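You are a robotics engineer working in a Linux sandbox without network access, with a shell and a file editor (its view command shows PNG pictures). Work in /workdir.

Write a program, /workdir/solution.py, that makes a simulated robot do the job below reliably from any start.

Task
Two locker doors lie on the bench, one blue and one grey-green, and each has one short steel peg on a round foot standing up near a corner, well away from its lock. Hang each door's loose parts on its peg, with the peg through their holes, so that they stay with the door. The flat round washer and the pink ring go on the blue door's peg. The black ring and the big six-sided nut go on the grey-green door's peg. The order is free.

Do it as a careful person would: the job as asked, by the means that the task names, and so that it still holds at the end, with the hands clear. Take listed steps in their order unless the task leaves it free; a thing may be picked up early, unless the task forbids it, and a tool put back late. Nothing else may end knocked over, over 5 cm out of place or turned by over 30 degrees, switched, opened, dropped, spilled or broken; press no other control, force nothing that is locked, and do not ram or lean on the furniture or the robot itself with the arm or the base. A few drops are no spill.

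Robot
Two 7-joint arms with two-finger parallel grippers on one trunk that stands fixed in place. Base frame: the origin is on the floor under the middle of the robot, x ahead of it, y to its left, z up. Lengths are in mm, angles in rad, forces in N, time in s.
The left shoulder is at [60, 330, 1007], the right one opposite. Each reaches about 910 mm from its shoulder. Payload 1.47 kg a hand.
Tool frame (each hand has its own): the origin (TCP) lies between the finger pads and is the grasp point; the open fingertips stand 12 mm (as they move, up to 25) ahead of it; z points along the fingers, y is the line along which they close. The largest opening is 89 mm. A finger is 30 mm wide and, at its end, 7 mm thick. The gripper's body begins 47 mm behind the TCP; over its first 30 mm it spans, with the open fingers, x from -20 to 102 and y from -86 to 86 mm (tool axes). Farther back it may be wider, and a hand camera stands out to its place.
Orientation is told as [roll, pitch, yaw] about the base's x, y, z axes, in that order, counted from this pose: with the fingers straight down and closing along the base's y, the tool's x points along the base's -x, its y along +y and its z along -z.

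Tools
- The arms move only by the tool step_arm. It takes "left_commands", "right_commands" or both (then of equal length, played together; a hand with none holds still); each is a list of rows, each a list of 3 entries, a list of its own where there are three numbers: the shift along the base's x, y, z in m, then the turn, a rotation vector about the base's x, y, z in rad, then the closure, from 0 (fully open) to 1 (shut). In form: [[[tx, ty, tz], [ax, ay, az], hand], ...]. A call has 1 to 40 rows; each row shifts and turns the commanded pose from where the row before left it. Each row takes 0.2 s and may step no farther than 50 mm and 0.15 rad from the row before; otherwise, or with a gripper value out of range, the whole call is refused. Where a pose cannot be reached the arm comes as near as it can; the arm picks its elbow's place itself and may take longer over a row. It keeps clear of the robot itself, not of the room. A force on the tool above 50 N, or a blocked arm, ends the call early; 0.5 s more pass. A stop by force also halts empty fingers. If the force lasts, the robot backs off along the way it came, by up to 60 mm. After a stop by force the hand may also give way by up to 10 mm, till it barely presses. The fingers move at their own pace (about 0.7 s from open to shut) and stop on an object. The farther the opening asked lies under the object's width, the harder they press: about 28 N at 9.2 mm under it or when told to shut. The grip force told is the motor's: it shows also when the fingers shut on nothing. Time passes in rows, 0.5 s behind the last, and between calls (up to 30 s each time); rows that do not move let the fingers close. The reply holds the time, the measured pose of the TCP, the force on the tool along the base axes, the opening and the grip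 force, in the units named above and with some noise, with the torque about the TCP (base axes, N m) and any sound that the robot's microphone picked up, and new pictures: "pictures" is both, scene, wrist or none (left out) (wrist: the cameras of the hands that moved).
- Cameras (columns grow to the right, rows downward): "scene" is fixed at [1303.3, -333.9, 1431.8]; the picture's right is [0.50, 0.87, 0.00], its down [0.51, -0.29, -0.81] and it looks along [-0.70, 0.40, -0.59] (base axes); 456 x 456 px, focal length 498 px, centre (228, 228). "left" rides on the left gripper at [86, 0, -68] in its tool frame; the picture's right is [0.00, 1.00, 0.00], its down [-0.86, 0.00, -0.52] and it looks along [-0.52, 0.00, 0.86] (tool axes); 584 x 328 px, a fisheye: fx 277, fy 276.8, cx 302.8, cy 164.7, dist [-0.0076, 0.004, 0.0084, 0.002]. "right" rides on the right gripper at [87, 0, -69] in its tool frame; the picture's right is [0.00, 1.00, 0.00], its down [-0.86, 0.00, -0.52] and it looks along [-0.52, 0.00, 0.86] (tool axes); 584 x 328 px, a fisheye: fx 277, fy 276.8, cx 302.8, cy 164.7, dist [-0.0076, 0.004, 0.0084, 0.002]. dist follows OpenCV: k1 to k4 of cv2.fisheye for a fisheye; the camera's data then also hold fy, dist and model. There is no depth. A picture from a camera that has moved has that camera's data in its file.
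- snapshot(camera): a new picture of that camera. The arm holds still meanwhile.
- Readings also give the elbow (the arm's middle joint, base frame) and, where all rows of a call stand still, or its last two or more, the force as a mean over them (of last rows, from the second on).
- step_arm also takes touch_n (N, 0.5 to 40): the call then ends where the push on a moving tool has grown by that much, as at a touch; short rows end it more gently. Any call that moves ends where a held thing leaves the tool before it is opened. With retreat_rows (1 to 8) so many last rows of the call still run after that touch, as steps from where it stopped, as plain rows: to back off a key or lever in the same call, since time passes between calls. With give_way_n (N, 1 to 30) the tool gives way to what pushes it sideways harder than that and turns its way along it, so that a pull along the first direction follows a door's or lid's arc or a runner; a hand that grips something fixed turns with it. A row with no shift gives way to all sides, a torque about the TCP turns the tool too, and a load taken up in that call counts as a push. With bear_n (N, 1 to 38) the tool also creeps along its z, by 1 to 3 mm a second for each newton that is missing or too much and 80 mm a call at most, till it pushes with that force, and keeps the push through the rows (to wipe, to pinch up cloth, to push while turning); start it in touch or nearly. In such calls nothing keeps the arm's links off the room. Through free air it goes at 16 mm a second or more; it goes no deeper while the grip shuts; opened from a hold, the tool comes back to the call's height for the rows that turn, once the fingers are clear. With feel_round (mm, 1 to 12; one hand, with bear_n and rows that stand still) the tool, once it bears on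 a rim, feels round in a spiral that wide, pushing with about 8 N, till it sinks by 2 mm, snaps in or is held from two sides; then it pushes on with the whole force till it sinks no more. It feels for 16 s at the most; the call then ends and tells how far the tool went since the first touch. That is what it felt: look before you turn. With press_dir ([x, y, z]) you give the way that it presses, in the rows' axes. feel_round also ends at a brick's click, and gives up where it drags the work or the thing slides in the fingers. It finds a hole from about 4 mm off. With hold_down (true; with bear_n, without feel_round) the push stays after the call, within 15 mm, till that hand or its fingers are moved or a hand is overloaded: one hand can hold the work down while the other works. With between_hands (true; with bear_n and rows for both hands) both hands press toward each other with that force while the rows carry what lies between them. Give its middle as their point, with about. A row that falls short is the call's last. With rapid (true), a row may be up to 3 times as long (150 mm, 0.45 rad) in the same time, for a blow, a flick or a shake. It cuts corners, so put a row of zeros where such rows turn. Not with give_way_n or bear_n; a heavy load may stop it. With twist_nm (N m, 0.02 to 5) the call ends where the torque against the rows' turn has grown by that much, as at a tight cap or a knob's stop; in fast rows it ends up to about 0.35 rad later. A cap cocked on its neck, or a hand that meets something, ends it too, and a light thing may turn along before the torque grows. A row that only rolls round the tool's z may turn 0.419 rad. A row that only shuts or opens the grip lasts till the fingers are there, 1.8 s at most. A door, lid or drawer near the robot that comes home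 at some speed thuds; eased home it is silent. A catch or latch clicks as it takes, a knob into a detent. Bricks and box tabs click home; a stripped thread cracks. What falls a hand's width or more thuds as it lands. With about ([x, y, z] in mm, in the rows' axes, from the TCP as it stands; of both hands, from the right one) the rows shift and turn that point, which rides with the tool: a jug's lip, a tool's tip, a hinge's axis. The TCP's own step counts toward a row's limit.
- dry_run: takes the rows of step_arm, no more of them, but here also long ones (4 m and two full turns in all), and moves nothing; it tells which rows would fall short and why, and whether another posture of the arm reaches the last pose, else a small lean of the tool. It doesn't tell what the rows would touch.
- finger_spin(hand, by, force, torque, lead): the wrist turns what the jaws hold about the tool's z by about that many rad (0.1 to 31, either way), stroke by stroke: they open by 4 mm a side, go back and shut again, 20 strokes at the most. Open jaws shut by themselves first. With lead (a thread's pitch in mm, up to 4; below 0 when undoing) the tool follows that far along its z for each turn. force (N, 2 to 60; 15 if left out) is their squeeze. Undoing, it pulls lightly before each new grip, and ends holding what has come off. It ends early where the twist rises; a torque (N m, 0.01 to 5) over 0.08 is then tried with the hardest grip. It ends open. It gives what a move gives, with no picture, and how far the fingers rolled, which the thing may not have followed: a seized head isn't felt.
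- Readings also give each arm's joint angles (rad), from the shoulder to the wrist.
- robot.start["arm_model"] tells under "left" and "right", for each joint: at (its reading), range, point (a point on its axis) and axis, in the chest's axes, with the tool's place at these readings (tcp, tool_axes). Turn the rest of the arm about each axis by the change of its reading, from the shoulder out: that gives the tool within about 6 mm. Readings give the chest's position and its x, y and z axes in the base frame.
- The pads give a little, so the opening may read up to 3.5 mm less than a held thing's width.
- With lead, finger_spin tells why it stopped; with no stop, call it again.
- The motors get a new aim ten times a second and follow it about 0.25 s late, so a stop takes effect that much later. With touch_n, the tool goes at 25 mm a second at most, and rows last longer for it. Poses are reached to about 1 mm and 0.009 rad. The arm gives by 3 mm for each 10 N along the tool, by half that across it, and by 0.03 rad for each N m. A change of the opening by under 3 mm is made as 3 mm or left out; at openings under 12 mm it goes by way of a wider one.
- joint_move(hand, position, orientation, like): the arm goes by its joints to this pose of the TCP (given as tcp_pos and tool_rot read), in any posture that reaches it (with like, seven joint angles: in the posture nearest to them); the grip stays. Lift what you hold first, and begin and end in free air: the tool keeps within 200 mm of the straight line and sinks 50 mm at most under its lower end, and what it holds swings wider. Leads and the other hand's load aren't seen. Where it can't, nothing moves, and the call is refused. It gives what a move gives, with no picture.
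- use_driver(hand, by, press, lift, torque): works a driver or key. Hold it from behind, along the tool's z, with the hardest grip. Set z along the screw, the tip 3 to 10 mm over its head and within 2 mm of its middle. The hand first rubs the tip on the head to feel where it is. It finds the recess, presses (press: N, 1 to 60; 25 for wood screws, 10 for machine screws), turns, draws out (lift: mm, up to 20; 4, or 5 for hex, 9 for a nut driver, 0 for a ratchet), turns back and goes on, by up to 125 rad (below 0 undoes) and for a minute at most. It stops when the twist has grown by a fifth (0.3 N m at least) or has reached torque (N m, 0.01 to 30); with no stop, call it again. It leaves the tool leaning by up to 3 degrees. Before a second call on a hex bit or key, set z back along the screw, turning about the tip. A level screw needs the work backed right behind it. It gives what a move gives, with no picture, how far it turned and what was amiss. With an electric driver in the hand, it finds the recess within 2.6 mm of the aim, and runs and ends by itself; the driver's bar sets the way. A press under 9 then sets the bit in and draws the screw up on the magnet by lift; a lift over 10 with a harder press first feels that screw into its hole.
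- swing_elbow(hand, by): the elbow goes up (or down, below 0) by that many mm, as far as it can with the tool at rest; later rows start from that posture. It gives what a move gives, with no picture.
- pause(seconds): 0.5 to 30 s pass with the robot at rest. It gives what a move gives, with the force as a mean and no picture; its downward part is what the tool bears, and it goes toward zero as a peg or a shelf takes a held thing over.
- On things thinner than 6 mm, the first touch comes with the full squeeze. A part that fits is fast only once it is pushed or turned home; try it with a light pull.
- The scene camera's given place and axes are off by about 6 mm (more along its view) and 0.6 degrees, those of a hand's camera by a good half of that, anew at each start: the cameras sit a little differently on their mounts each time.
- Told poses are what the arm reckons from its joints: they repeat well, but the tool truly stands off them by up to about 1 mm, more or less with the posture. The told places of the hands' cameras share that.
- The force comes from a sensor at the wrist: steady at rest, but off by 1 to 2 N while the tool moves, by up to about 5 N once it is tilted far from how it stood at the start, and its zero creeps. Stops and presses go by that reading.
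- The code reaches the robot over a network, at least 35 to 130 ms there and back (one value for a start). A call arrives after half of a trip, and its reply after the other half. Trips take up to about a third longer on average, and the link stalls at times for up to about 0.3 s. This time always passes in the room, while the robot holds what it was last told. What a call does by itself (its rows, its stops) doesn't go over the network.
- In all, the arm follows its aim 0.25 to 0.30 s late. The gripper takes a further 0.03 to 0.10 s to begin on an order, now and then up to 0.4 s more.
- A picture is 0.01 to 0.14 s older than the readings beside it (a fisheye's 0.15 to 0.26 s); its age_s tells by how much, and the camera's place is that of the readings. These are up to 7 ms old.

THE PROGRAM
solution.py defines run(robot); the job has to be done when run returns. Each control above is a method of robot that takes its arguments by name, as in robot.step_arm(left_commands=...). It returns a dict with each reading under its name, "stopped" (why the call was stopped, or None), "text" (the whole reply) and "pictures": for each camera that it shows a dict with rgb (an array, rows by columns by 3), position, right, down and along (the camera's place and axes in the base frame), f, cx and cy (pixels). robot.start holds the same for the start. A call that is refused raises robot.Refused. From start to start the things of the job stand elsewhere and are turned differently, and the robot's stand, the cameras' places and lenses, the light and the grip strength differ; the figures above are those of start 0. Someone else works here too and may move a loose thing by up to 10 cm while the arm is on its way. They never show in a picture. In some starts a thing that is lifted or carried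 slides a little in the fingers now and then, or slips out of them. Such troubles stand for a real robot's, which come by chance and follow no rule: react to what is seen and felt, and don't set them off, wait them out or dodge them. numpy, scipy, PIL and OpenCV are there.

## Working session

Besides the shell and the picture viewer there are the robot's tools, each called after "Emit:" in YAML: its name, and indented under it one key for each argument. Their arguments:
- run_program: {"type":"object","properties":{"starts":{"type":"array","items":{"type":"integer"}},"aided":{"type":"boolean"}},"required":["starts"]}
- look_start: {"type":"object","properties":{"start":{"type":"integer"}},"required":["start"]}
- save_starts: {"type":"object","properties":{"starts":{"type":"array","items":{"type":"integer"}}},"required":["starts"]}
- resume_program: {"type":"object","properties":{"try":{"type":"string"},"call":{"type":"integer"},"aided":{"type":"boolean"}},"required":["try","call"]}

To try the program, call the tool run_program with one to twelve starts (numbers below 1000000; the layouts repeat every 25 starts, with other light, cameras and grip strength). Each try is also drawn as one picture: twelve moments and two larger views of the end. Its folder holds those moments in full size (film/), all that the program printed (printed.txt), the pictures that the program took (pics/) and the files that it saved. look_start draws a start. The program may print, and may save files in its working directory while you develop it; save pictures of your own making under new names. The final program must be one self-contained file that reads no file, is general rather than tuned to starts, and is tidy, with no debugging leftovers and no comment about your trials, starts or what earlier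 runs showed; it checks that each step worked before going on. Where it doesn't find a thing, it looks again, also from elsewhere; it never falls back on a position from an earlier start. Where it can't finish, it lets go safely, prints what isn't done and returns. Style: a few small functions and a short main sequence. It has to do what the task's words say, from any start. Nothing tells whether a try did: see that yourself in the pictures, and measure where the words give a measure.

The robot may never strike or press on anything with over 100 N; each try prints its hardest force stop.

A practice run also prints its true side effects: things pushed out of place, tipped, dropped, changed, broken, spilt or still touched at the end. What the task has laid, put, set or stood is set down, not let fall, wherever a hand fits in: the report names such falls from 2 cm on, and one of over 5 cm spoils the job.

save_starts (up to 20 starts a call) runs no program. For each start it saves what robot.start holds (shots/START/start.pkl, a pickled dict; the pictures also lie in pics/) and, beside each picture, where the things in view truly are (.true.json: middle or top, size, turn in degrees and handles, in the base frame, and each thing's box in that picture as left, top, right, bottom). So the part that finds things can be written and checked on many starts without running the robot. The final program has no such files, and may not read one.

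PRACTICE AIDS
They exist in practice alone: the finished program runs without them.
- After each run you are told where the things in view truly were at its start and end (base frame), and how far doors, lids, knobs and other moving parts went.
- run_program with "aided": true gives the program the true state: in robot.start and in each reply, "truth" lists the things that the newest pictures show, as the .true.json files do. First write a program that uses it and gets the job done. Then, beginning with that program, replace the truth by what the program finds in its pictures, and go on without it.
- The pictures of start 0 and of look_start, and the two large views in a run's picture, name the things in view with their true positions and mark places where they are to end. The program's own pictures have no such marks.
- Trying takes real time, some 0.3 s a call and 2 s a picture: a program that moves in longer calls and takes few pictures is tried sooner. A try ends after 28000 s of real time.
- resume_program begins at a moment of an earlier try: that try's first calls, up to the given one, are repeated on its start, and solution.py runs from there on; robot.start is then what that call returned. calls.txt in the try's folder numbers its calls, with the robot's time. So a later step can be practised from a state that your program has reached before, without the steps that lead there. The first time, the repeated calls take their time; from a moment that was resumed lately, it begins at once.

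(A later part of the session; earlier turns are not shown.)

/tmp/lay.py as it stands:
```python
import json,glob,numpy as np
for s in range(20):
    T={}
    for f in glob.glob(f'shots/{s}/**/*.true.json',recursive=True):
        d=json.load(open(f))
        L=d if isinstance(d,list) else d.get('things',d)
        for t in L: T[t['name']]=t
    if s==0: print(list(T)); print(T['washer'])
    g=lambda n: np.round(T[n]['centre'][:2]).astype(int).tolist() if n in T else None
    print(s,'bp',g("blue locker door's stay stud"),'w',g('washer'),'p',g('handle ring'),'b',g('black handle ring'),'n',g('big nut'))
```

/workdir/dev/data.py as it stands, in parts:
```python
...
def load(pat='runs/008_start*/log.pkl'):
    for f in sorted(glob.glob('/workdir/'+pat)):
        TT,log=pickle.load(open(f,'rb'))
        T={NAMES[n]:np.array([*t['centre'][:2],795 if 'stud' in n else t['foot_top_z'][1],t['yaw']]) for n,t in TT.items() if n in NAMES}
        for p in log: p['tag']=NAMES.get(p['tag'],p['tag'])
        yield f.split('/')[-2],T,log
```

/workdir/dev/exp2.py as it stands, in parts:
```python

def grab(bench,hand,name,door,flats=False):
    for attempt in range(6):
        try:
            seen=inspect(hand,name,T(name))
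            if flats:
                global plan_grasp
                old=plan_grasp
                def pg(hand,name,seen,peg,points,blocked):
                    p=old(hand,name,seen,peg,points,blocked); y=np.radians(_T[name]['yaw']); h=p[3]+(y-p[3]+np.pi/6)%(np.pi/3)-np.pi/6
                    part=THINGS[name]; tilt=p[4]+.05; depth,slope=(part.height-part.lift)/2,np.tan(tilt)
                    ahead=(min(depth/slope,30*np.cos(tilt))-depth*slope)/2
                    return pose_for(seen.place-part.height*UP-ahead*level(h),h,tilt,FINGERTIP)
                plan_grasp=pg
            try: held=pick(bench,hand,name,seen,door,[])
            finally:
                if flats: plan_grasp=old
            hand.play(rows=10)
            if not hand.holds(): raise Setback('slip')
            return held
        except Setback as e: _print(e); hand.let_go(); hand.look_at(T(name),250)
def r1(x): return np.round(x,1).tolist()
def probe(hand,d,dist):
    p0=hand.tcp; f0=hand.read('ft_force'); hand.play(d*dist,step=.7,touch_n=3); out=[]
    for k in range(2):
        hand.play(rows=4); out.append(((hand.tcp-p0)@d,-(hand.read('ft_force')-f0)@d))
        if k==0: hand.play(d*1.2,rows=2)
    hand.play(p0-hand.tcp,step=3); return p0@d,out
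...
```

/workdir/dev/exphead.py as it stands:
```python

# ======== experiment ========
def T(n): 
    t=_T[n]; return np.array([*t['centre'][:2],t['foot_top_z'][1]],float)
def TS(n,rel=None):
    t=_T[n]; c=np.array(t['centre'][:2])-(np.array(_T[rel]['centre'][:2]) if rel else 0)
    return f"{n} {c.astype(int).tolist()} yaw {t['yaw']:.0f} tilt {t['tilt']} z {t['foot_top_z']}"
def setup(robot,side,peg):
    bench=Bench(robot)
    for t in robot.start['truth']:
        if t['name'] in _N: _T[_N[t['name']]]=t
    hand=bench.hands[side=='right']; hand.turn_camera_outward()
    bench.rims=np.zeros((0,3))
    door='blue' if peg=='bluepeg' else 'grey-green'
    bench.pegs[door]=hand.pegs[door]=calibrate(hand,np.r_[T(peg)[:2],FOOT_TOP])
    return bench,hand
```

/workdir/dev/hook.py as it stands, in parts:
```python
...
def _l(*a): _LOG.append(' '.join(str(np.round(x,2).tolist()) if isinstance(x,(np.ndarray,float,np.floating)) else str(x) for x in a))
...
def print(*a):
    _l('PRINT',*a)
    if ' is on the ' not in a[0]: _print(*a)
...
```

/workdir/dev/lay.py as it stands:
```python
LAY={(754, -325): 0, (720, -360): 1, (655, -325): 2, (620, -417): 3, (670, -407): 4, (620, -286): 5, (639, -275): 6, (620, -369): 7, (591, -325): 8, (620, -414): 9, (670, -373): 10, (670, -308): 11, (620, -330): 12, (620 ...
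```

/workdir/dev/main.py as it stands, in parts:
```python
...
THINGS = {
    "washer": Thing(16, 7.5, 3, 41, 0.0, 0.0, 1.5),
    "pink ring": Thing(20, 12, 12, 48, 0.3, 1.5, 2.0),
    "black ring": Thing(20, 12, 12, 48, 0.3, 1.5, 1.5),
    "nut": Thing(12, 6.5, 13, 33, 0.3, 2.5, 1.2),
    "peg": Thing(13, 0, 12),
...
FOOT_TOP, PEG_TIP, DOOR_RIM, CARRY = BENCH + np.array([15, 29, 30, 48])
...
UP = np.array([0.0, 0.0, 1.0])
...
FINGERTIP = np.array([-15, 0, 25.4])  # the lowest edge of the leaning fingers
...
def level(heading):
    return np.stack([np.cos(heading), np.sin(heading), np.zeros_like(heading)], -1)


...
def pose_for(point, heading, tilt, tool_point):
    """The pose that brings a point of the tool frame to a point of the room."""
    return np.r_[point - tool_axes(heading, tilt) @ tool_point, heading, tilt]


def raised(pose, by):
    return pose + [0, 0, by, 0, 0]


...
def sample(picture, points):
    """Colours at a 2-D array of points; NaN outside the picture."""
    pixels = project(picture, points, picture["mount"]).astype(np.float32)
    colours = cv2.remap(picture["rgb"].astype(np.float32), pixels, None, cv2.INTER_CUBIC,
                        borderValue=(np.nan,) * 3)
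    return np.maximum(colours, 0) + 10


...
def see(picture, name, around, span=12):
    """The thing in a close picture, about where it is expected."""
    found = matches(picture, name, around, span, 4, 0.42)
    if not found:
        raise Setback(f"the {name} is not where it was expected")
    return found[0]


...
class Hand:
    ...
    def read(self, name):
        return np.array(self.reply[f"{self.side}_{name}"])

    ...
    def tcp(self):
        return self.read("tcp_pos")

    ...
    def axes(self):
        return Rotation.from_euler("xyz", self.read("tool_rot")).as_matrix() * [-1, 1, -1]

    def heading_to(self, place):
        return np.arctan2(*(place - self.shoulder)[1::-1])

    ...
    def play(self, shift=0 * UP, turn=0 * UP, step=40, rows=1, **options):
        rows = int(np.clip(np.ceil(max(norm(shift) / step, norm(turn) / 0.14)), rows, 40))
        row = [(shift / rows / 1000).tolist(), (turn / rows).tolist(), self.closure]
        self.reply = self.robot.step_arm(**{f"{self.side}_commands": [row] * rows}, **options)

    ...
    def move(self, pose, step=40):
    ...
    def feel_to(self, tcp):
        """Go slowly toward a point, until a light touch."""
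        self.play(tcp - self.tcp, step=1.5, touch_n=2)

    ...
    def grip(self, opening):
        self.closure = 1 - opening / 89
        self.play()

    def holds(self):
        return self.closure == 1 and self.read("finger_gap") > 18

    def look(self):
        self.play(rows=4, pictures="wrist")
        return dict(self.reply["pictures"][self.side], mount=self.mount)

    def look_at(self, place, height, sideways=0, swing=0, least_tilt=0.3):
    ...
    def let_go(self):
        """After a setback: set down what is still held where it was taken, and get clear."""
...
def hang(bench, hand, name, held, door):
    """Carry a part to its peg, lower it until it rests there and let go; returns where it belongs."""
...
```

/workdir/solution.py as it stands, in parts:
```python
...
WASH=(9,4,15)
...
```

Emit:
run_program:
  starts: [9,4,6]
  aided: true

```text
start 9: the program ran to its end; ended at 586 s after 473 calls; force stops 0; side effects: none; picture: runs/012_start9/film.png
truly, at the start (base frame, mm): washer middle [544.0, 185.0, 781.0], turned -83.0 degrees; blue locker door's stay stud middle [620.0, 56.0, 796.0], turned -90.0 degrees; handle ring middle [556.0, -241.0, 786.0], turned 89.0 degrees; black handle ring middle [758.0, -296.0, 786.0], turned 75.0 degrees; teal locker door's stay stud middle [620.0, -414.0, 796.0], turned -90.0 degrees; big nut middle [703.0, -306.0, 786.0], turned 80.0 degrees; near latch rod of the blue locker door middle [622.0, -102.0, 793.0], slid to 0.0 (shut 0.0, open 16.0)
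truly, at the end (base frame, mm): washer middle [603.0, 263.0, 781.0], turned -68.0 degrees; blue locker door's stay stud middle [620.0, 56.0, 796.0], turned -90.0 degrees; handle ring middle [556.0, -241.0, 786.0], turned 89.0 degrees; black handle ring middle [758.0, -296.0, 786.0], turned 75.0 degrees; teal locker door's stay stud middle [620.0, -414.0, 796.0], turned -90.0 degrees; big nut middle [703.0, -306.0, 786.0], turned 80.0 degrees; left bench drawer middle [640.0, 253.0, 650.0], slid to 0.0 (shut 0.0, open 328.0); blue lock cover middle [910.0, 236.0, 798.0], turned -88.0 degrees; blue locker door middle [760.0, -29.0, 795.0], turned -90.0 degrees; near latch rod of the blue locker door middle [622.0, -102.0, 793.0], slid to 0.0 (shut 0.0, open 16.0); latch spindle of the blue locker door middle [760.0, -74.0, 809.0], turned to 0.0 degrees (shut 0.0, open 60.0); vice jaw middle [900.0, 550.0, 850.0], slid to 0.0 (shut 0.0, open 80.0)
truly, parts that move: near latch rod of the blue locker door slides from 0 (shut) to 16 (open) mm: 0 at the start, 0 to 0 on the way, 0 at the end; latch spindle of the blue locker door turns from 0 (shut) to 60 (open) degrees: 0 at the start, 0 to 0 on the way, 0 at the end; left bench drawer slides from 0 (shut) to 328 (open) mm: 0 at the start, 0 to 0 on the way, 0 at the end; middle bench drawer slides from 0 (shut) to 328 (open) mm: 0 at the start, 0 to 0 on the way, 0 at the end; far latch rod of the blue locker door slides from 0 (shut) to 16 (open) mm: -0 at the start, -0 to -0 on the way, -0 at the end; vice jaw slides from 0 (shut) to 80 (open) mm: 0 at the start, 0 to 0 on the way, 0 at the end; vice screw bar turns from 0 (shut) to 200 (open) degrees: 0 at the start, 0 to 0 on the way, 0 at the end

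start 4: the program ran to its end; ended at 556 s after 462 calls; force stops 0; side effects: none; picture: runs/012_start4/film.png
truly, at the start (base frame, mm): washer middle [602.0, 218.0, 781.0], turned 139.0 degrees; blue locker door's stay stud middle [670.0, 63.0, 796.0], turned -90.0 degrees; handle ring middle [586.0, -300.0, 786.0], turned -41.0 degrees; black handle ring middle [869.0, -281.0, 786.0], turned -61.0 degrees; teal locker door's stay stud middle [670.0, -407.0, 796.0], turned -90.0 degrees; big nut middle [551.0, -500.0, 786.0], turned -176.0 degrees; near latch rod of the blue locker door middle [672.0, -95.0, 793.0], slid to 0.0 (shut 0.0, open 16.0); slotted screw middle [710.0, -537.0, 822.0], turned 90.0 degrees; latch spindle of the blue locker door middle [810.0, -67.0, 809.0], turned to 0.0 degrees (shut 0.0, open 60.0); near latch rod of the teal locker door middle [672.0, -565.0, 793.0], slid to 0.0 (shut 0.0, open 16.0); blue locker door middle [810.0, -22.0, 795.0], turned -90.0 degrees; lock cover middle [810.0, -537.0, 804.0], turned -90.0 degrees; teal locker door middle [810.0, -492.0, 795.0], turned -90.0 degrees
truly, at the end (base frame, mm): washer middle [670.0, 270.0, 781.0], turned 157.0 degrees; blue locker door's stay stud middle [670.0, 63.0, 796.0], turned -90.0 degrees; handle ring middle [586.0, -300.0, 786.0], turned -41.0 degrees; black handle ring middle [869.0, -281.0, 786.0], turned -61.0 degrees; teal locker door's stay stud middle [670.0, -407.0, 796.0], turned -90.0 degrees; big nut middle [551.0, -500.0, 786.0], turned -176.0 degrees; left bench drawer middle [690.0, 253.0, 650.0], slid to 0.0 (shut 0.0, open 328.0); blue lock cover middle [960.0, 243.0, 798.0], turned -88.0 degrees; blue locker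 door middle [810.0, -22.0, 795.0], turned -90.0 degrees; slotted screw middle [710.0, -537.0, 822.0], turned 90.0 degrees; near latch rod of the teal locker door middle [672.0, -565.0, 793.0], slid to 0.0 (shut 0.0, open 16.0); latch spindle of the blue locker door middle [810.0, -67.0, 809.0], turned to 0.0 degrees (shut 0.0, open 60.0); near latch rod of the blue locker door middle [672.0, -95.0, 793.0], slid to 0.0 (shut 0.0, open 16.0); vice jaw middle [950.0, 550.0, 850.0], slid to 0.0 (shut 0.0, open 80.0); lock cover middle [810.0, -537.0, 804.0], turned -90.0 degrees; teal locker door middle [810.0, -492.0, 795.0], turned -90.0 degrees
truly, parts that move: near latch rod of the blue locker door slides from 0 (shut) to 16 (open) mm: 0 at the start, 0 to 0 on the way, 0 at the end; latch spindle of the blue locker door turns from 0 (shut) to 60 (open) degrees: 0 at the start, 0 to 0 on the way, 0 at the end; near latch rod of the teal locker door slides from 0 (shut) to 16 (open) mm: 0 at the start, 0 to 0 on the way, 0 at the end; left bench drawer slides from 0 (shut) to 328 (open) mm: 0 at the start, 0 to 0 on the way, 0 at the end; middle bench drawer slides from 0 (shut) to 328 (open) mm: 0 at the start, 0 to 0 on the way, 0 at the end; far latch rod of the blue locker door slides from 0 (shut) to 16 (open) mm: -0 at the start, -0 to -0 on the way, -0 at the end; vice jaw slides from 0 (shut) to 80 (open) mm: 0 at the start, 0 to 0 on the way, 0 at the end; vice screw bar turns from 0 (shut) to 200 (open) degrees: 0 at the start, 0 to 0 on the way, 0 at the end
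(0.15, 'std', 0, 0, 41) SKIP the washer is not where it was expected

start 6: the program ran to its end; ended at 255 s after 141 calls; force stops 0; side effects: none; picture: runs/012_start6/film.png
truly, at the start (base frame, mm): washer middle [739.0, 430.0, 781.0], turned -18.0 degrees; blue locker door's stay stud middle [639.0, 195.0, 796.0], turned -90.0 degrees; handle ring middle [555.0, -82.0, 786.0], turned -101.0 degrees; black handle ring middle [806.0, -138.0, 786.0], turned 20.0 degrees; teal locker door's stay stud middle [639.0, -275.0, 796.0], turned -90.0 degrees; big nut middle [614.0, -175.0, 786.0], turned -62.0 degrees; near latch rod of the blue locker door middle [641.0, 37.0, 793.0], slid to 0.0 (shut 0.0, open 16.0); latch spindle of the blue locker door middle [779.0, 65.0, 809.0], turned to 0.0 degrees (shut 0.0, open 60.0); blue locker door middle [779.0, 110.0, 795.0], turned -90.0 degrees
truly, at the end (base frame, mm): washer middle [739.0, 430.0, 781.0], turned -18.0 degrees; blue locker door's stay stud middle [639.0, 195.0, 796.0], turned -90.0 degrees; handle ring middle [555.0, -82.0, 786.0], turned -101.0 degrees; black handle ring middle [806.0, -140.0, 786.0], turned 20.0 degrees; teal locker door's stay stud middle [639.0, -275.0, 796.0], turned -90.0 degrees; big nut middle [615.0, -178.0, 786.0], turned -62.0 degrees; middle bench drawer middle [690.0, -140.0, 650.0], slid to 0.0 (shut 0.0, open 328.0); near latch rod of the blue locker door middle [641.0, 37.0, 793.0], slid to 0.0 (shut 0.0, open 16.0); slotted screw middle [679.0, -405.0, 822.0], turned 90.0 degrees; teal locker door middle [779.0, -360.0, 795.0], turned -90.0 degrees; near latch rod of the teal locker door middle [641.0, -433.0, 793.0], slid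 to 0.0 (shut 0.0, open 16.0); lock cover middle [779.0, -405.0, 804.0], turned -90.0 degrees; latch spindle of the blue locker door middle [779.0, 65.0, 809.0], turned to 0.0 degrees (shut 0.0, open 60.0); blue locker door middle [779.0, 110.0, 795.0], turned -90.0 degrees; far latch rod of the blue locker door middle [917.0, 37.0, 793.0], slid to -0.0 (shut 0.0, open 16.0)
truly, parts that move: near latch rod of the blue locker door slides from 0 (shut) to 16 (open) mm: 0 at the start, 0 to 0 on the way, 0 at the end; latch spindle of the blue locker door turns from 0 (shut) to 60 (open) degrees: 0 at the start, 0 to 0 on the way, 0 at the end; near latch rod of the teal locker door slides from 0 (shut) to 16 (open) mm: 0 at the start, 0 to 0 on the way, 0 at the end; middle bench drawer slides from 0 (shut) to 328 (open) mm: 0 at the start, 0 to 0 on the way, 0 at the end; right bench drawer slides from 0 (shut) to 328 (open) mm: 0 at the start, 0 to 0 on the way, 0 at the end; far latch rod of the blue locker door slides from 0 (shut) to 16 (open) mm: -0 at the start, -0 to -0 on the way, -0 at the end; far latch rod of the teal locker door slides from 0 (shut) to 16 (open) mm: 0 at the start, 0 to 0 on the way, 0 at the end
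peg grip 798 8.4 22.2
peg grip 785.5 26.1 21.6
black ring gap 35.7
None black ring [0, 1] yaw 5 tilt 0 z [801.0, 813.0]
black ring dir 1.57 [[[7.2, 0.3], [7.3, 1.9]], [[10.1, 0.4], [10.3, 2.3]]] sum [15.8, 16.2]
black ring dir 0 [[[8.6, 0.8], [8.7, 3.4]], [[11.4, 0.8], [11.5, 2.3]]] sum [18.3, 18.6]
black ring dir 1.57 [[[8.6, 0.3], [8.7, 2.3]], [[8.9, 0.7], [9.0, 2.6]]] sum [15.8, 16.0]
black ring [-1, -1] yaw 5 tilt 0 z [800.0, 812.0]
nut gap 24.1
None nut [-1, -1] yaw -54 tilt 0 z [799.0, 812.0]
nut dir 1.57 [[[3.1, 0.7], [3.3, 2.7]], [[3.8, 0.7], [3.9, 2.4]]] sum [5.2, 5.5]
nut dir 0 [[[4.0, 0.5], [4.1, 3.5]], [[3.2, 0.3], [3.3, 3.2]]] sum [6.1, 6.3]
nut dir 1.57 [[[3.0, 0.6], [3.1, 2.7]], [[3.8, 0.6], [3.9, 2.5]]] sum [5.1, 5.3]
nut [-1, -1] yaw -54 tilt 0 z [798.0, 811.0]
```

```bash
cd /workdir; for s in 9 4; do echo == $s; grep '^RES' runs/012_start$s/log.txt | sed "s/'std', 0, //" | sort -s -k2,4 | cut -c5-130; done
```

```text
== 9
(0.15, 0, 41) 0 OK  side 0.0 dz0 -1.3 dz 0.7 gap 32.8 32.8 G 27.8 t0 mv [1. 1.] dyaw 1.0 
(0.15, 0, 41) 0.1 BAD side 0.2 dz0 -1.4 dz 2.9 gap 0.0 0.0 G 17.4 t0 mv [4. 4.] dyaw -1.0 STOP
(0.15, 0, 41) 0.2 BAD side 0.4 dz0 -1.5 dz 2.9 gap 0.0 0.0 G 22.2 t0 mv [7. 8.] dyaw -3.0 
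(0.15, 0, 41) 0.3 OK  side 0.2 dz0 -1.1 dz 0.8 gap 31.0 31.0 G 27.6 t0 mv [0. 2.] dyaw -1.0 
(0.15, 0, 41) 0.39 OK  side -0.8 dz0 -1.4 dz 1.0 gap 30.2 30.2 G 28.0 t0 mv [-1.  2.] dyaw -1.0 
(0.15, 0, 41) -0.1 BAD side 0.3 dz0 -1.4 dz 2.6 gap 0.0 0.0 G 19.2 t0 mv [-1. -4.] dyaw -2.0 
(0.15, 0, 41) -0.2 BAD side -0.2 dz0 -1.5 dz 2.9 gap 0.0 0.0 G 18.8 t0 mv [-2. -7.] dyaw 1.0 
(0.15, 0, 41) -0.3 OK  side 0.2 dz0 -1.4 dz 1.1 gap 31.0 31.0 G 28.0 t0 mv [0. 1.] dyaw 2.0 
(0.15, 28, 37) 0 OK  side 0.7 dz0 -1.0 dz 0.2 gap 32.8 32.8 G 18.5 t0 mv [1. 1.] dyaw 1.0 
(0.15, 28, 37) 0.1 BAD side 0.5 dz0 -1.2 dz 3.5 gap 27.7 27.7 G 0.1 t0 mv [4. 6.] dyaw 0.0 STOP
(0.15, 28, 37) 0.2 BAD side 0.3 dz0 -0.8 dz 2.7 gap 28.4 28.4 G 0.0 t0 mv [6. 6.] dyaw -2.0 STOP
(0.15, 28, 37) 0.3 OK  side 0.7 dz0 -0.8 dz 0.4 gap 31.0 31.0 G 18.3 t0 mv [1. 3.] dyaw -3.0 
(0.15, 28, 37) 0.39 OK  side -0.6 dz0 -0.9 dz 0.5 gap 30.2 30.2 G 18.3 t0 mv [0. 1.] dyaw 0.0 
(0.15, 28, 37) -0.1 OK  side 0.2 dz0 -1.0 dz 0.3 gap 32.8 32.8 G 18.4 t0 mv [-1.  2.] dyaw 0.0 
(0.15, 28, 37) -0.2 BAD side -0.7 dz0 -1.0 dz 3.2 gap 27.7 28.1 G 0.1 t0 mv [ 0. -4.] dyaw 3.0 STOP
(0.15, 28, 37) -0.3 OK  side -0.2 dz0 -1.0 dz 0.5 gap 31.0 31.0 G 17.4 t0 mv [0. 2.] dyaw 2.0 
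(0.15, 28, 41) 0 OK  side -0.8 dz0 -1.7 dz 0.9 gap 32.8 32.8 G 16.2 t0 mv [1. 2.] dyaw 0.0 
(0.15, 28, 41) 0.1 BAD side 1.1 dz0 -1.3 dz 3.0 gap 28.1 28.1 G 0.0 t0 mv [3. 2.] dyaw -3.0 STOP
(0.15, 28, 41) 0.2 BAD side -0.1 dz0 -1.6 dz 3.3 gap 28.1 28.1 G 0.0 t0 mv [6. 7.] dyaw -2.0 STOP
(0.15, 28, 41) 0.3 OK  side -0.0 dz0 -1.4 dz 0.9 gap 31.0 31.0 G 18.2 t0 mv [0. 1.] dyaw -3.0 
(0.15, 28, 41) 0.39 OK  side 0.7 dz0 -1.5 dz 0.8 gap 30.2 30.2 G 18.1 t0 mv [0. 2.] dyaw -1.0 
(0.15, 28, 41) -0.1 OK  side 0.4 dz0 -1.1 dz 0.6 gap 32.8 32.8 G 16.3 t0 mv [-1.  2.] dyaw 1.0 
(0.15, 28, 41) -0.2 BAD side -0.2 dz0 -1.5 dz 3.6 gap 28.4 28.4 G 0.1 t0 mv [ 1. -3.] dyaw 3.0 STOP
(0.15, 28, 41) -0.3 OK  side -0.0 dz0 -1.4 dz 0.6 gap 31.0 31.0 G 16.5 t0 mv [0. 2.] dyaw 2.0 
(0.35, 0, 41) 0 BAD side 1.0 dz0 -1.3 dz 1.8 gap 0.0 0.0 G 19.3 t0 mv [5. 3.] dyaw 0.0 
(0.35, 0, 41) 0.1 BAD side -0.4 dz0 -1.6 dz 2.2 gap 0.0 0.0 G 18.9 t0 mv [4. 2.] dyaw -1.0 
(0.35, 0, 41) 0.2 BAD side -0.6 dz0 -1.3 dz 2.9 gap 0.0 0.0 G 22.3 t0 mv [-2. 12.] dyaw -5.0 
(0.35, 0, 41) 0.3 OK  side 0.6 dz0 -1.6 dz 1.1 gap 31.0 31.0 G 27.7 t0 mv [0. 2.] dyaw 0.0 
(0.35, 0, 41) 0.39 OK  side 0.7 dz0 -1.2 dz 0.8 gap 30.2 30.2 G 27.9 t1 mv [0. 2.] dyaw 0.0 
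(0.35, 0, 41) -0.1 BAD side 0.1 dz0 -1.4 dz 3.0 gap 0.0 0.0 G 22.0 t0 mv [ 2. -8.] dyaw 9.0 
(0.35, 0, 41) -0.2 BAD side 0.2 dz0 -1.5 dz 1.8 gap 31.0 0.0 G 22.7 t0 mv [ 0. -6.] dyaw 6.0 
(0.35, 0, 41) -0.3 OK  side 0.4 dz0 -1.3 dz 0.9 gap 31.0 31.0 G 27.9 t0 mv [-1.  2.] dyaw 1.0 
(0.35, 28, 37) 0 BAD side 0.2 dz0 -1.0 dz 3.1 gap 25.2 24.8 G 0.2 t0 mv [2. 1.] dyaw 0.0 
(0.35, 28, 37) 0.1 BAD side 0.4 dz0 -0.9 dz 3.0 gap 28.1 28.1 G 0.0 t0 mv [5. 6.] dyaw 0.0 STOP
(0.35, 28, 37) 0.2 BAD side -0.1 dz0 -0.9 dz 3.0 gap 27.7 27.7 G 0.0 t0 mv [0. 7.] dyaw -3.0 STOP
(0.35, 28, 37) 0.3 OK  side -0.4 dz0 -1.1 dz 0.5 gap 31.0 31.0 G 17.0 t0 mv [0. 1.] dyaw 0.0 
(0.35, 28, 37) 0.39 OK  side 0.0 dz0 -0.9 dz 0.4 gap 30.2 30.2 G 18.7 t0 mv [0. 2.] dyaw 0.0 
(0.35, 28, 37) -0.1 BAD side 0.2 dz0 -1.1 dz 3.2 gap 28.1 28.1 G 0.0 t0 mv [ 1. -2.] dyaw 2.0 STOP
(0.35, 28, 37) -0.2 BAD side -0.2 dz0 -1.2 dz 1.4 gap 31.0 28.1 G 0.1 t0 mv [ 1. -2.] dyaw 4.0 
(0.35, 28, 37) -0.3 OK  side -0.0 dz0 -0.9 dz 0.4 gap 31.0 31.0 G 18.7 t0 mv [-1.  2.] dyaw 1.0 
(0.35, 28, 41) 0 BAD side 0.6 dz0 -1.7 dz 3.7 gap 27.7 27.7 G 0.0 t0 mv [1. 0.] dyaw 1.0 STOP
(0.35, 28, 41) 0.1 BAD side 0.3 dz0 -1.4 dz 3.1 gap 27.7 27.7 G 0.0 t0 mv [7. 5.] dyaw 2.0 STOP
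(0.35, 28, 41) 0.2 BAD side -1.0 dz0 -1.2 dz 1.7 gap 31.0 27.7 G 0.0 t0 mv [-1.  5.] dyaw -4.0 
(0.35, 28, 41) 0.3 OK  side 0.3 dz0 -1.5 dz 1.1 gap 31.0 31.0 G 18.0 t0 mv [0. 3.] dyaw 0.0 
(0.35, 28, 41) 0.39 OK  side 0.1 dz0 -1.5 dz 0.9 gap 30.2 30.2 G 18.0 t0 mv [-1.  2.] dyaw 0.0 
(0.35, 28, 41) -0.1 BAD side 0.1 dz0 -1.5 dz 3.3 gap 27.7 27.7 G 0.1 t0 mv [ 0. -5.] dyaw 2.0 STOP
(0.35, 28, 41) -0.2 BAD side 0.2 dz0 -1.4 dz 1.3 gap 31.0 28.1 G 0.0 t0 mv [0. 0.] dyaw 4.0 
(0.35, 28, 41) -0.3 OK  side 0.1 dz0 -1.6 dz 1.0 gap 31.0 31.0 G 18.1 t0 mv [1. 2.] dyaw 1.0 
== 4
(0.15, 0, 41) 0.1 BAD side 0.1 dz0 -1.8 dz 2.9 gap 0.0 0.0 G 22.2 t0 mv [2. 0.] dyaw 6.0 
(0.15, 0, 41) 0.2 BAD side -0.5 dz0 -2.1 dz 3.1 gap 0.0 0.0 G 21.7 t0 mv [4. 3.] dyaw 1.0 
(0.15, 0, 41) 0.3 OK  side -0.4 dz0 -1.6 dz 0.7 gap 30.4 30.4 G 28.4 t0 mv [0. 0.] dyaw -5.0 
(0.15, 0, 41) 0.39 OK  side 0.2 dz0 -2.1 dz 1.1 gap 30.4 30.4 G 27.9 t0 mv [ 0. -1.] dyaw 0.0 
(0.15, 0, 41) -0.1 BAD side -0.8 dz0 -1.9 dz 2.3 gap 0.0 0.0 G 19.3 t0 mv [ 0. -3.] dyaw -1.0 
(0.15, 0, 41) -0.2 BAD side 0.5 dz0 -1.8 dz 2.6 gap 0.0 0.0 G 21.9 t0 mv [-3. -9.] dyaw 1.0 
(0.15, 0, 41) -0.3 OK  side -0.6 dz0 -2.0 dz 0.9 gap 30.7 30.7 G 28.5 t0 mv [ 1. -2.] dyaw 3.0 
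(0.15, 28, 37) 0 OK  side 0.1 dz0 -1.5 dz 0.4 gap 32.6 32.6 G 17.5 t0 mv [ 0. -1.] dyaw -1.0 
(0.15, 28, 37) 0.1 BAD side 0.6 dz0 -1.4 dz 3.0 gap 28.2 28.2 G 0.1 t0 mv [3. 3.] dyaw -1.0 STOP
(0.15, 28, 37) 0.2 BAD side -0.3 dz0 -1.4 dz 3.2 gap 28.5 28.5 G 0.1 t0 mv [-1.  4.] dyaw -1.0 STOP
(0.15, 28, 37) 0.3 OK  side -0.2 dz0 -1.4 dz 0.4 gap 30.4 30.4 G 19.1 t1 mv [ 1. -1.] dyaw -6.0 
(0.15, 28, 37) 0.39 OK  side -0.0 dz0 -1.3 dz 0.5 gap 30.4 30.4 G 17.6 t0 mv [0. 0.] dyaw 0.0 
(0.15, 28, 37) -0.1 BAD side 0.1 dz0 -1.6 dz 3.2 gap 27.5 27.5 G 0.0 t0 mv [ 0. -4.] dyaw 0.0 STOP
(0.15, 28, 37) -0.2 BAD side -0.5 dz0 -1.7 dz 3.4 gap 27.5 27.5 G 0.1 t0 mv [-1. -6.] dyaw 5.0 STOP
(0.15, 28, 37) -0.3 OK  side 0.1 dz0 -1.5 dz 0.5 gap 30.7 30.7 G 17.1 t0 mv [ 0. -1.] dyaw 2.0 
(0.15, 28, 41) 0 BAD side 0.5 dz0 -1.9 dz 0.8 gap 32.6 28.2 G 0.4 t0 mv [0. 1.] dyaw 2.0 
(0.15, 28, 41) 0.1 BAD side -0.2 dz0 -2.0 dz 3.7 gap 28.2 28.2 G 0.1 t0 mv [2. 2.] dyaw 0.0 STOP
(0.15, 28, 41) 0.2 BAD side 0.6 dz0 -1.9 dz 3.7 gap 28.2 28.2 G 0.2 t0 mv [-1.  3.] dyaw -2.0 STOP
(0.15, 28, 41) 0.3 OK  side 0.2 dz0 -1.9 dz 0.9 gap 30.7 30.7 G 18.5 t0 mv [0. 1.] dyaw -2.0 
(0.15, 28, 41) 0.39 OK  side -0.7 dz0 -1.9 dz 0.8 gap 30.4 30.4 G 18.5 t0 mv [-1. -1.] dyaw 0.0 
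(0.15, 28, 41) -0.1 BAD side 0.3 dz0 -1.9 dz 3.3 gap 28.2 28.5 G 0.0 t0 mv [ 0. -5.] dyaw -1.0 STOP
(0.15, 28, 41) -0.2 BAD side 0.5 dz0 -2.1 dz 3.6 gap 28.2 28.2 G 0.0 t0 mv [-1. -6.] dyaw 4.0 STOP
(0.15, 28, 41) -0.3 OK  side 0.2 dz0 -1.9 dz 0.9 gap 30.4 30.4 G 18.0 t0 mv [ 0. -1.] dyaw 5.0 
(0.35, 0, 41) 0 BAD side -0.2 dz0 -1.7 dz 1.5 gap 0.0 0.0 G 19.1 t0 mv [1. 0.] dyaw 0.0 
(0.35, 0, 41) 0.1 BAD side 0.0 dz0 -1.6 dz 2.7 gap 0.0 0.0 G 18.4 t0 mv [5. 9.] dyaw -3.0 
(0.35, 0, 41) 0.2 BAD side -0.7 dz0 -1.7 dz 2.8 gap 0.0 0.0 G 15.0 t0 mv [-1.  6.] dyaw 3.0 
(0.35, 0, 41) 0.3 BAD side 0.6 dz0 -1.8 dz 1.6 gap 30.4 30.4 G 27.7 t1 mv [0. 0.] dyaw -1.0 
(0.35, 0, 41) 0.39 OK  side 0.2 dz0 -1.5 dz 0.6 gap 30.4 30.4 G 27.8 t0 mv [-1. -1.] dyaw 0.0 
(0.35, 0, 41) -0.1 BAD side -0.0 dz0 -1.8 dz 2.7 gap 0.0 0.0 G 21.8 t0 mv [ -2. -11.] dyaw 1.0 
(0.35, 0, 41) -0.2 BAD side 0.5 dz0 -1.6 dz 2.6 gap 0.0 0.0 G 22.2 t0 mv [  0. -11.] dyaw 4.0 
(0.35, 0, 41) -0.3 OK  side 0.1 dz0 -1.8 dz 1.0 gap 30.7 30.7 G 27.5 t0 mv [-1. -1.] dyaw 1.0 
(0.35, 28, 37) 0 BAD side 0.1 dz0 -1.3 dz 2.0 gap 28.8 28.5 G 0.0 t0 mv [2. 0.] dyaw 0.0 
(0.35, 28, 37) 0.1 BAD side 0.9 dz0 -1.2 dz 2.9 gap 28.2 28.2 G 0.0 t0 mv [0. 5.] dyaw -1.0 STOP
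(0.35, 28, 37) 0.2 BAD side 0.9 dz0 -1.4 dz 3.3 gap 27.5 27.5 G 0.1 t0 mv [-1.  5.] dyaw -2.0 STOP
(0.35, 28, 37) 0.3 OK  side 0.1 dz0 -1.2 dz 0.4 gap 30.7 30.7 G 18.1 t0 mv [0. 0.] dyaw 0.0 
(0.35, 28, 37) 0.39 OK  side -0.4 dz0 -1.3 dz 0.4 gap 30.4 30.4 G 18.3 t0 mv [-1. -1.] dyaw 0.0 
(0.35, 28, 37) -0.1 BAD side 0.5 dz0 -1.3 dz 3.1 gap 28.2 28.2 G 0.0 t0 mv [ 0. -6.] dyaw 0.0 STOP
(0.35, 28, 37) -0.2 BAD side -0.0 dz0 -1.4 dz 2.9 gap 27.5 27.5 G 0.0 t0 mv [ 1. -6.] dyaw 1.0 STOP
(0.35, 28, 37) -0.3 OK  side 0.2 dz0 -1.3 dz 0.5 gap 30.7 30.7 G 17.6 t0 mv [0. 0.] dyaw 0.0 
(0.35, 28, 41) 0 BAD side 0.0 dz0 -1.7 dz 3.1 gap 28.2 28.5 G 0.0 t0 mv [ 2. -1.] dyaw -1.0 STOP
(0.35, 28, 41) 0.1 BAD side -0.2 dz0 -1.8 dz 3.6 gap 28.5 28.5 G 0.2 t0 mv [-1.  4.] dyaw -1.0 STOP
(0.35, 28, 41) 0.2 BAD side -0.1 dz0 -1.7 dz 3.4 gap 27.2 27.5 G 0.0 t0 mv [-1.  5.] dyaw -3.0 STOP
(0.35, 28, 41) 0.3 OK  side 0.1 dz0 -1.7 dz 1.0 gap 30.7 30.7 G 18.2 t0 mv [ 0. -1.] dyaw -1.0 
(0.35, 28, 41) 0.39 OK  side -0.0 dz0 -1.7 dz 0.6 gap 30.4 30.4 G 18.1 t0 mv [-1. -1.] dyaw 1.0 
(0.35, 28, 41) -0.1 BAD side -0.4 dz0 -1.9 dz 2.5 gap 27.5 27.5 G 0.1 t0 mv [ 2. -2.] dyaw -1.0 STOP
(0.35, 28, 41) -0.2 BAD side -0.7 dz0 -2.0 dz 3.8 gap 27.5 27.5 G 0.1 t0 mv [ 0. -7.] dyaw 3.0 STOP
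(0.35, 28, 41) -0.3 OK  side 0.2 dz0 -1.8 dz 0.9 gap 30.7 30.7 G 17.4 t0 mv [ 0. -1.] dyaw 0.0 
```

```bash
cd /workdir && cat > dev/t7.py <<'E'
import sys,pickle,glob; sys.path.insert(0,'dev')
import main as M, numpy as np, cv2
from collections import defaultdict
R=defaultdict(list)
for r in ('010_start0','010_start1','010_start3','011_start5','011_start6','012_start6','011_start2'):
    for p in pickle.load(open(f'runs/{r}/log.pkl','rb')):
        if not p.get('fits') or p['gap']<80: continue
        name,around,m=p['fits'][-1]
        if not m or name in('nut','peg') or m['score']<.65 or name not in p['truth']: continue
        t=p['truth'][name]
        if t['foot_top_z'][0]!=780: continue
        c=np.r_[m['place'][:2],t['foot_top_z'][1]-1]
        rs=np.arange(3,25,.1); a=np.linspace(0,2*np.pi,72,endpoint=False)
        im=np.sqrt(M.sample(p,c+rs[None,:,None]*M.level(a)[:,None,:]))
        g=np.sqrt((np.gradient(cv2.GaussianBlur(im,(0,0),2),axis=1)**2).sum(-1))
        out=[]
        for r0 in (M.THINGS[name].hole,M.THINGS[name].radius):
            w=(abs(rs-r0)<1.8); e=rs[w][g[:,w].argmax(1)]
            out.append(np.median(e[:36]+e[36:]))
        R[name].append(out)
for n in R: print(n,len(R[n]),np.round(np.median(R[n],0),2),np.round(np.std(R[n],0),2))
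E
python3 dev/t7.py
```

```text
washer 14 [14.6  32.75] [0.19 0.19]
pink ring 6 [23.85 40.45] [0.29 0.09]
black ring 22 [24.4 41. ] [0.19 0.43]
```

```bash
cd /workdir && sed -i 's/"washer": Thing(16, 7.5,/"washer": Thing(16.4, 7.3,/; s/ring": Thing(20, 12,/ring": Thing(20.5, 12.1,/' dev/main.py && python3 - <<'E'
s=open('dev/exp2.py').read()
g=s[:s.index('def probe')].replace("flats=False","flats=None").replace("if flats:","if flats is not None:").replace("y=np.radians(_T[name]['yaw']);","y=np.radians(_T[name]['yaw'])+flats;")
open('dev/exphead.py','a').write(g)
open('dev/exp3.py','w').write('''
def nest_exp(robot,grip_off):
    bench,hand=setup(robot,'right','tealpeg'); door='grey-green'; peg=bench.pegs[door]
    for attempt in range(4):
        try: held=grab(bench,hand,'nut',door); hang(bench,hand,'nut',held,door); break
        except Setback as e: _print(e); hand.let_go(); hand.look_at(T('nut'),250)
    name='black ring'; held=grab(bench,hand,name,door,grip_off); tilt=hand.took_at[4]; h0=hand.heading_to(peg)
    hand.move(pose_for(np.r_[peg[:2],CARRY+12],h0,tilt,held),step=20); hand.look()
    _print('READY',hand.reply['time_s'],hand.read('finger_gap'),r1(held),tilt,h0,r1(peg))
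    heading=h0
    V=[(.2,4,0,0,0),(.2,4,6,0,0),(.3,4,0,0,0),(.3,4,6,0,0)]
    for err in ((0,0),(1.2,0),(0,.1),(-1,-.14)):
      for th,e,bear,_,_ in V:
        dx,dyaw=err
        dy=np.radians(_T['nut']['yaw']-_T[name]['yaw'])+dyaw
        heading=h0+(heading+dy-h0+np.pi/6)%(np.pi/3)-np.pi/6
        hand.move(pose_for(np.r_[peg[:2],PEG_TIP+8+12],heading,tilt,held),step=10)
        ny=np.radians(_T['nut']['yaw'])+dyaw+np.pi/2
        u=level(heading+np.pi/2+(ny-heading-np.pi/2+np.pi/6)%(np.pi/3)-np.pi/6); w=np.cross(u,UP)
        ring=T(name); nut=T('nut'); s0=f"pre n{(nut-T('tealpeg'))[:2]} dyaw {(_T['nut']['yaw']-_T[name]['yaw']+30)%60-30:.0f} rt {_T[name]['tilt']}"
        Et=held+(-12*UP-12.1*u)@hand.axes
        E=lambda: hand.axes@Et
        hand.play((nut-ring-e*u+dx*w)*[1,1,0],th*w,about=E().tolist())
        hand.feel_to(hand.tcp-14*UP); d1=808-(hand.tcp+E())[2]
        p=hand.tcp; hand.play(12*u,step=1,touch_n=4); s=(hand.tcp-p)@u; s1=f"d {d1:.1f} slid {s:.1f} dyaw {(_T['nut']['yaw']-_T[name]['yaw']+30)%60-30:.0f} nt {_T['nut']['tilt']}"
        if bear: hand.play(turn=-th*w,rows=8,about=E().tolist(),bear_n=bear,press_dir=u.tolist())
        else: hand.play(1.5*u,-th*w,rows=8,about=E().tolist())
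        s2=f"lev d {808-(hand.tcp+E())[2]:.1f} F {r1(np.array([u,w,UP])@hand.read('ft_force'))} nt {_T['nut']['tilt']} {'STOP' if hand.reply['stopped'] else ''}"
        hand.play(-2*UP,step=1,touch_n=10); hand.play(-2.5*u,step=1.5)
        hand.play(-14*UP,step=1.5,touch_n=8)
        _l('RES',(th,e,bear),err,'IN ' if _T[name]['foot_top_z'][0]<798 else 'OUT',_T[name]['foot_top_z'][0],'|',s0,'|',s1,'|',s2,'| r',(T(name)-T('tealpeg'))[:2],'g',hand.read('finger_gap'))
        hand.play((PEG_TIP+8+12-(hand.tcp+hand.axes@held)[2])*UP,step=3)
        if not hand.holds() or _T['nut']['foot_top_z'][0]>797: _print('END',TS('nut','tealpeg'),TS(name,'tealpeg')); return
def washer_exp(robot):
    bench,hand=setup(robot,'left','bluepeg')
    w=see(hand.look_at(T('washer'),190),'washer',T('washer')).place; off_=w-T('washer')
    V=[(0,''),(0,'press'),(.06,''),(.15,'steps'),(.15,'push'),(.8,''),(.15,'twist'),(.06,'lift')]
    first=True
    for off in (.1,-.2,0,.2,-.1):
      for v in V:
        tilt,mode=v
        w=T('washer')+off_; h0=hand.heading_to(w); y=np.radians(_T['washer']['yaw'])
        heading=h0+(y+off-h0+np.pi/8)%(np.pi/4)-np.pi/8
        depth,slope=1.5,np.tan(tilt)+1e-6
        ahead=(min(depth/slope,30*np.cos(tilt))-depth*slope)/2
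        pose=pose_for(w-3*UP-ahead*level(heading),heading,tilt,FINGERTIP)
        if first: hand.move(raised(pose,55)); hand.look(); first=False
        hand.closure=1-41/89
        hand.move(raised(pose,12)); hand.move(raised(pose,6))
        hand.feel_to(pose[:3]-5*UP)
        z0=hand.tcp[2]; c0=T('washer'); y0=_T['washer']['yaw']; extra=''
        if mode=='press': hand.play(-3*UP,rows=2)
        if mode=='lift': hand.play(1.5*UP,rows=2)
        if mode=='steps':
            for o in (37,34,31): hand.grip(o)
        if mode=='push':
            u=level(heading+np.pi/2); u*=np.sign((np.array([560,250,0])-w)@u); hand.play(30*u,step=4); hand.play(-4*u); extra=f"turned {_T['washer']['yaw']-y0}"
        if mode=='twist':
            hand.closure=1; hand.play(turn=.3*UP,rows=3,about=(w-hand.tcp).tolist())
        hand.grip(0); st=hand.reply['stopped']
        g=hand.read('finger_gap'); z1=hand.tcp[2]
        hand.play((z0+7-hand.tcp[2])*UP,rows=2); g2=hand.read('finger_gap'); up=_T['washer']['foot_top_z']; tl=_T['washer']['tilt']
        _l('RES',v,off,'OK ' if up[0]>782 else 'BAD',f"dz {z1-z0:.1f} gap {g} {g2} t{tl} dyaw {_T['washer']['yaw']-y0}",extra,'STOP' if st else '')
        if up[0]>782: hand.play((z0+.5-hand.tcp[2])*UP,rows=2)
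        hand.grip(41); hand.play(12*UP)
def _run(robot):
    lay=LAY.get(tuple(round(x) for x in [t for t in robot.start['truth'] if t['name'].startswith('teal') and 'stud' in t['name']][0]['centre'][:2]))
    washer_exp(robot) if lay in WASH else nest_exp(robot,{6:0,13:.5}[lay])
''')
E
(cat dev/main.py dev/hook.py dev/lay.py; echo "WASH=(2,)"; cat dev/exphead.py dev/exp3.py) > solution.py && python3 -c "import ast;ast.parse(open('solution.py').read())"
```

```text
(no output)
```

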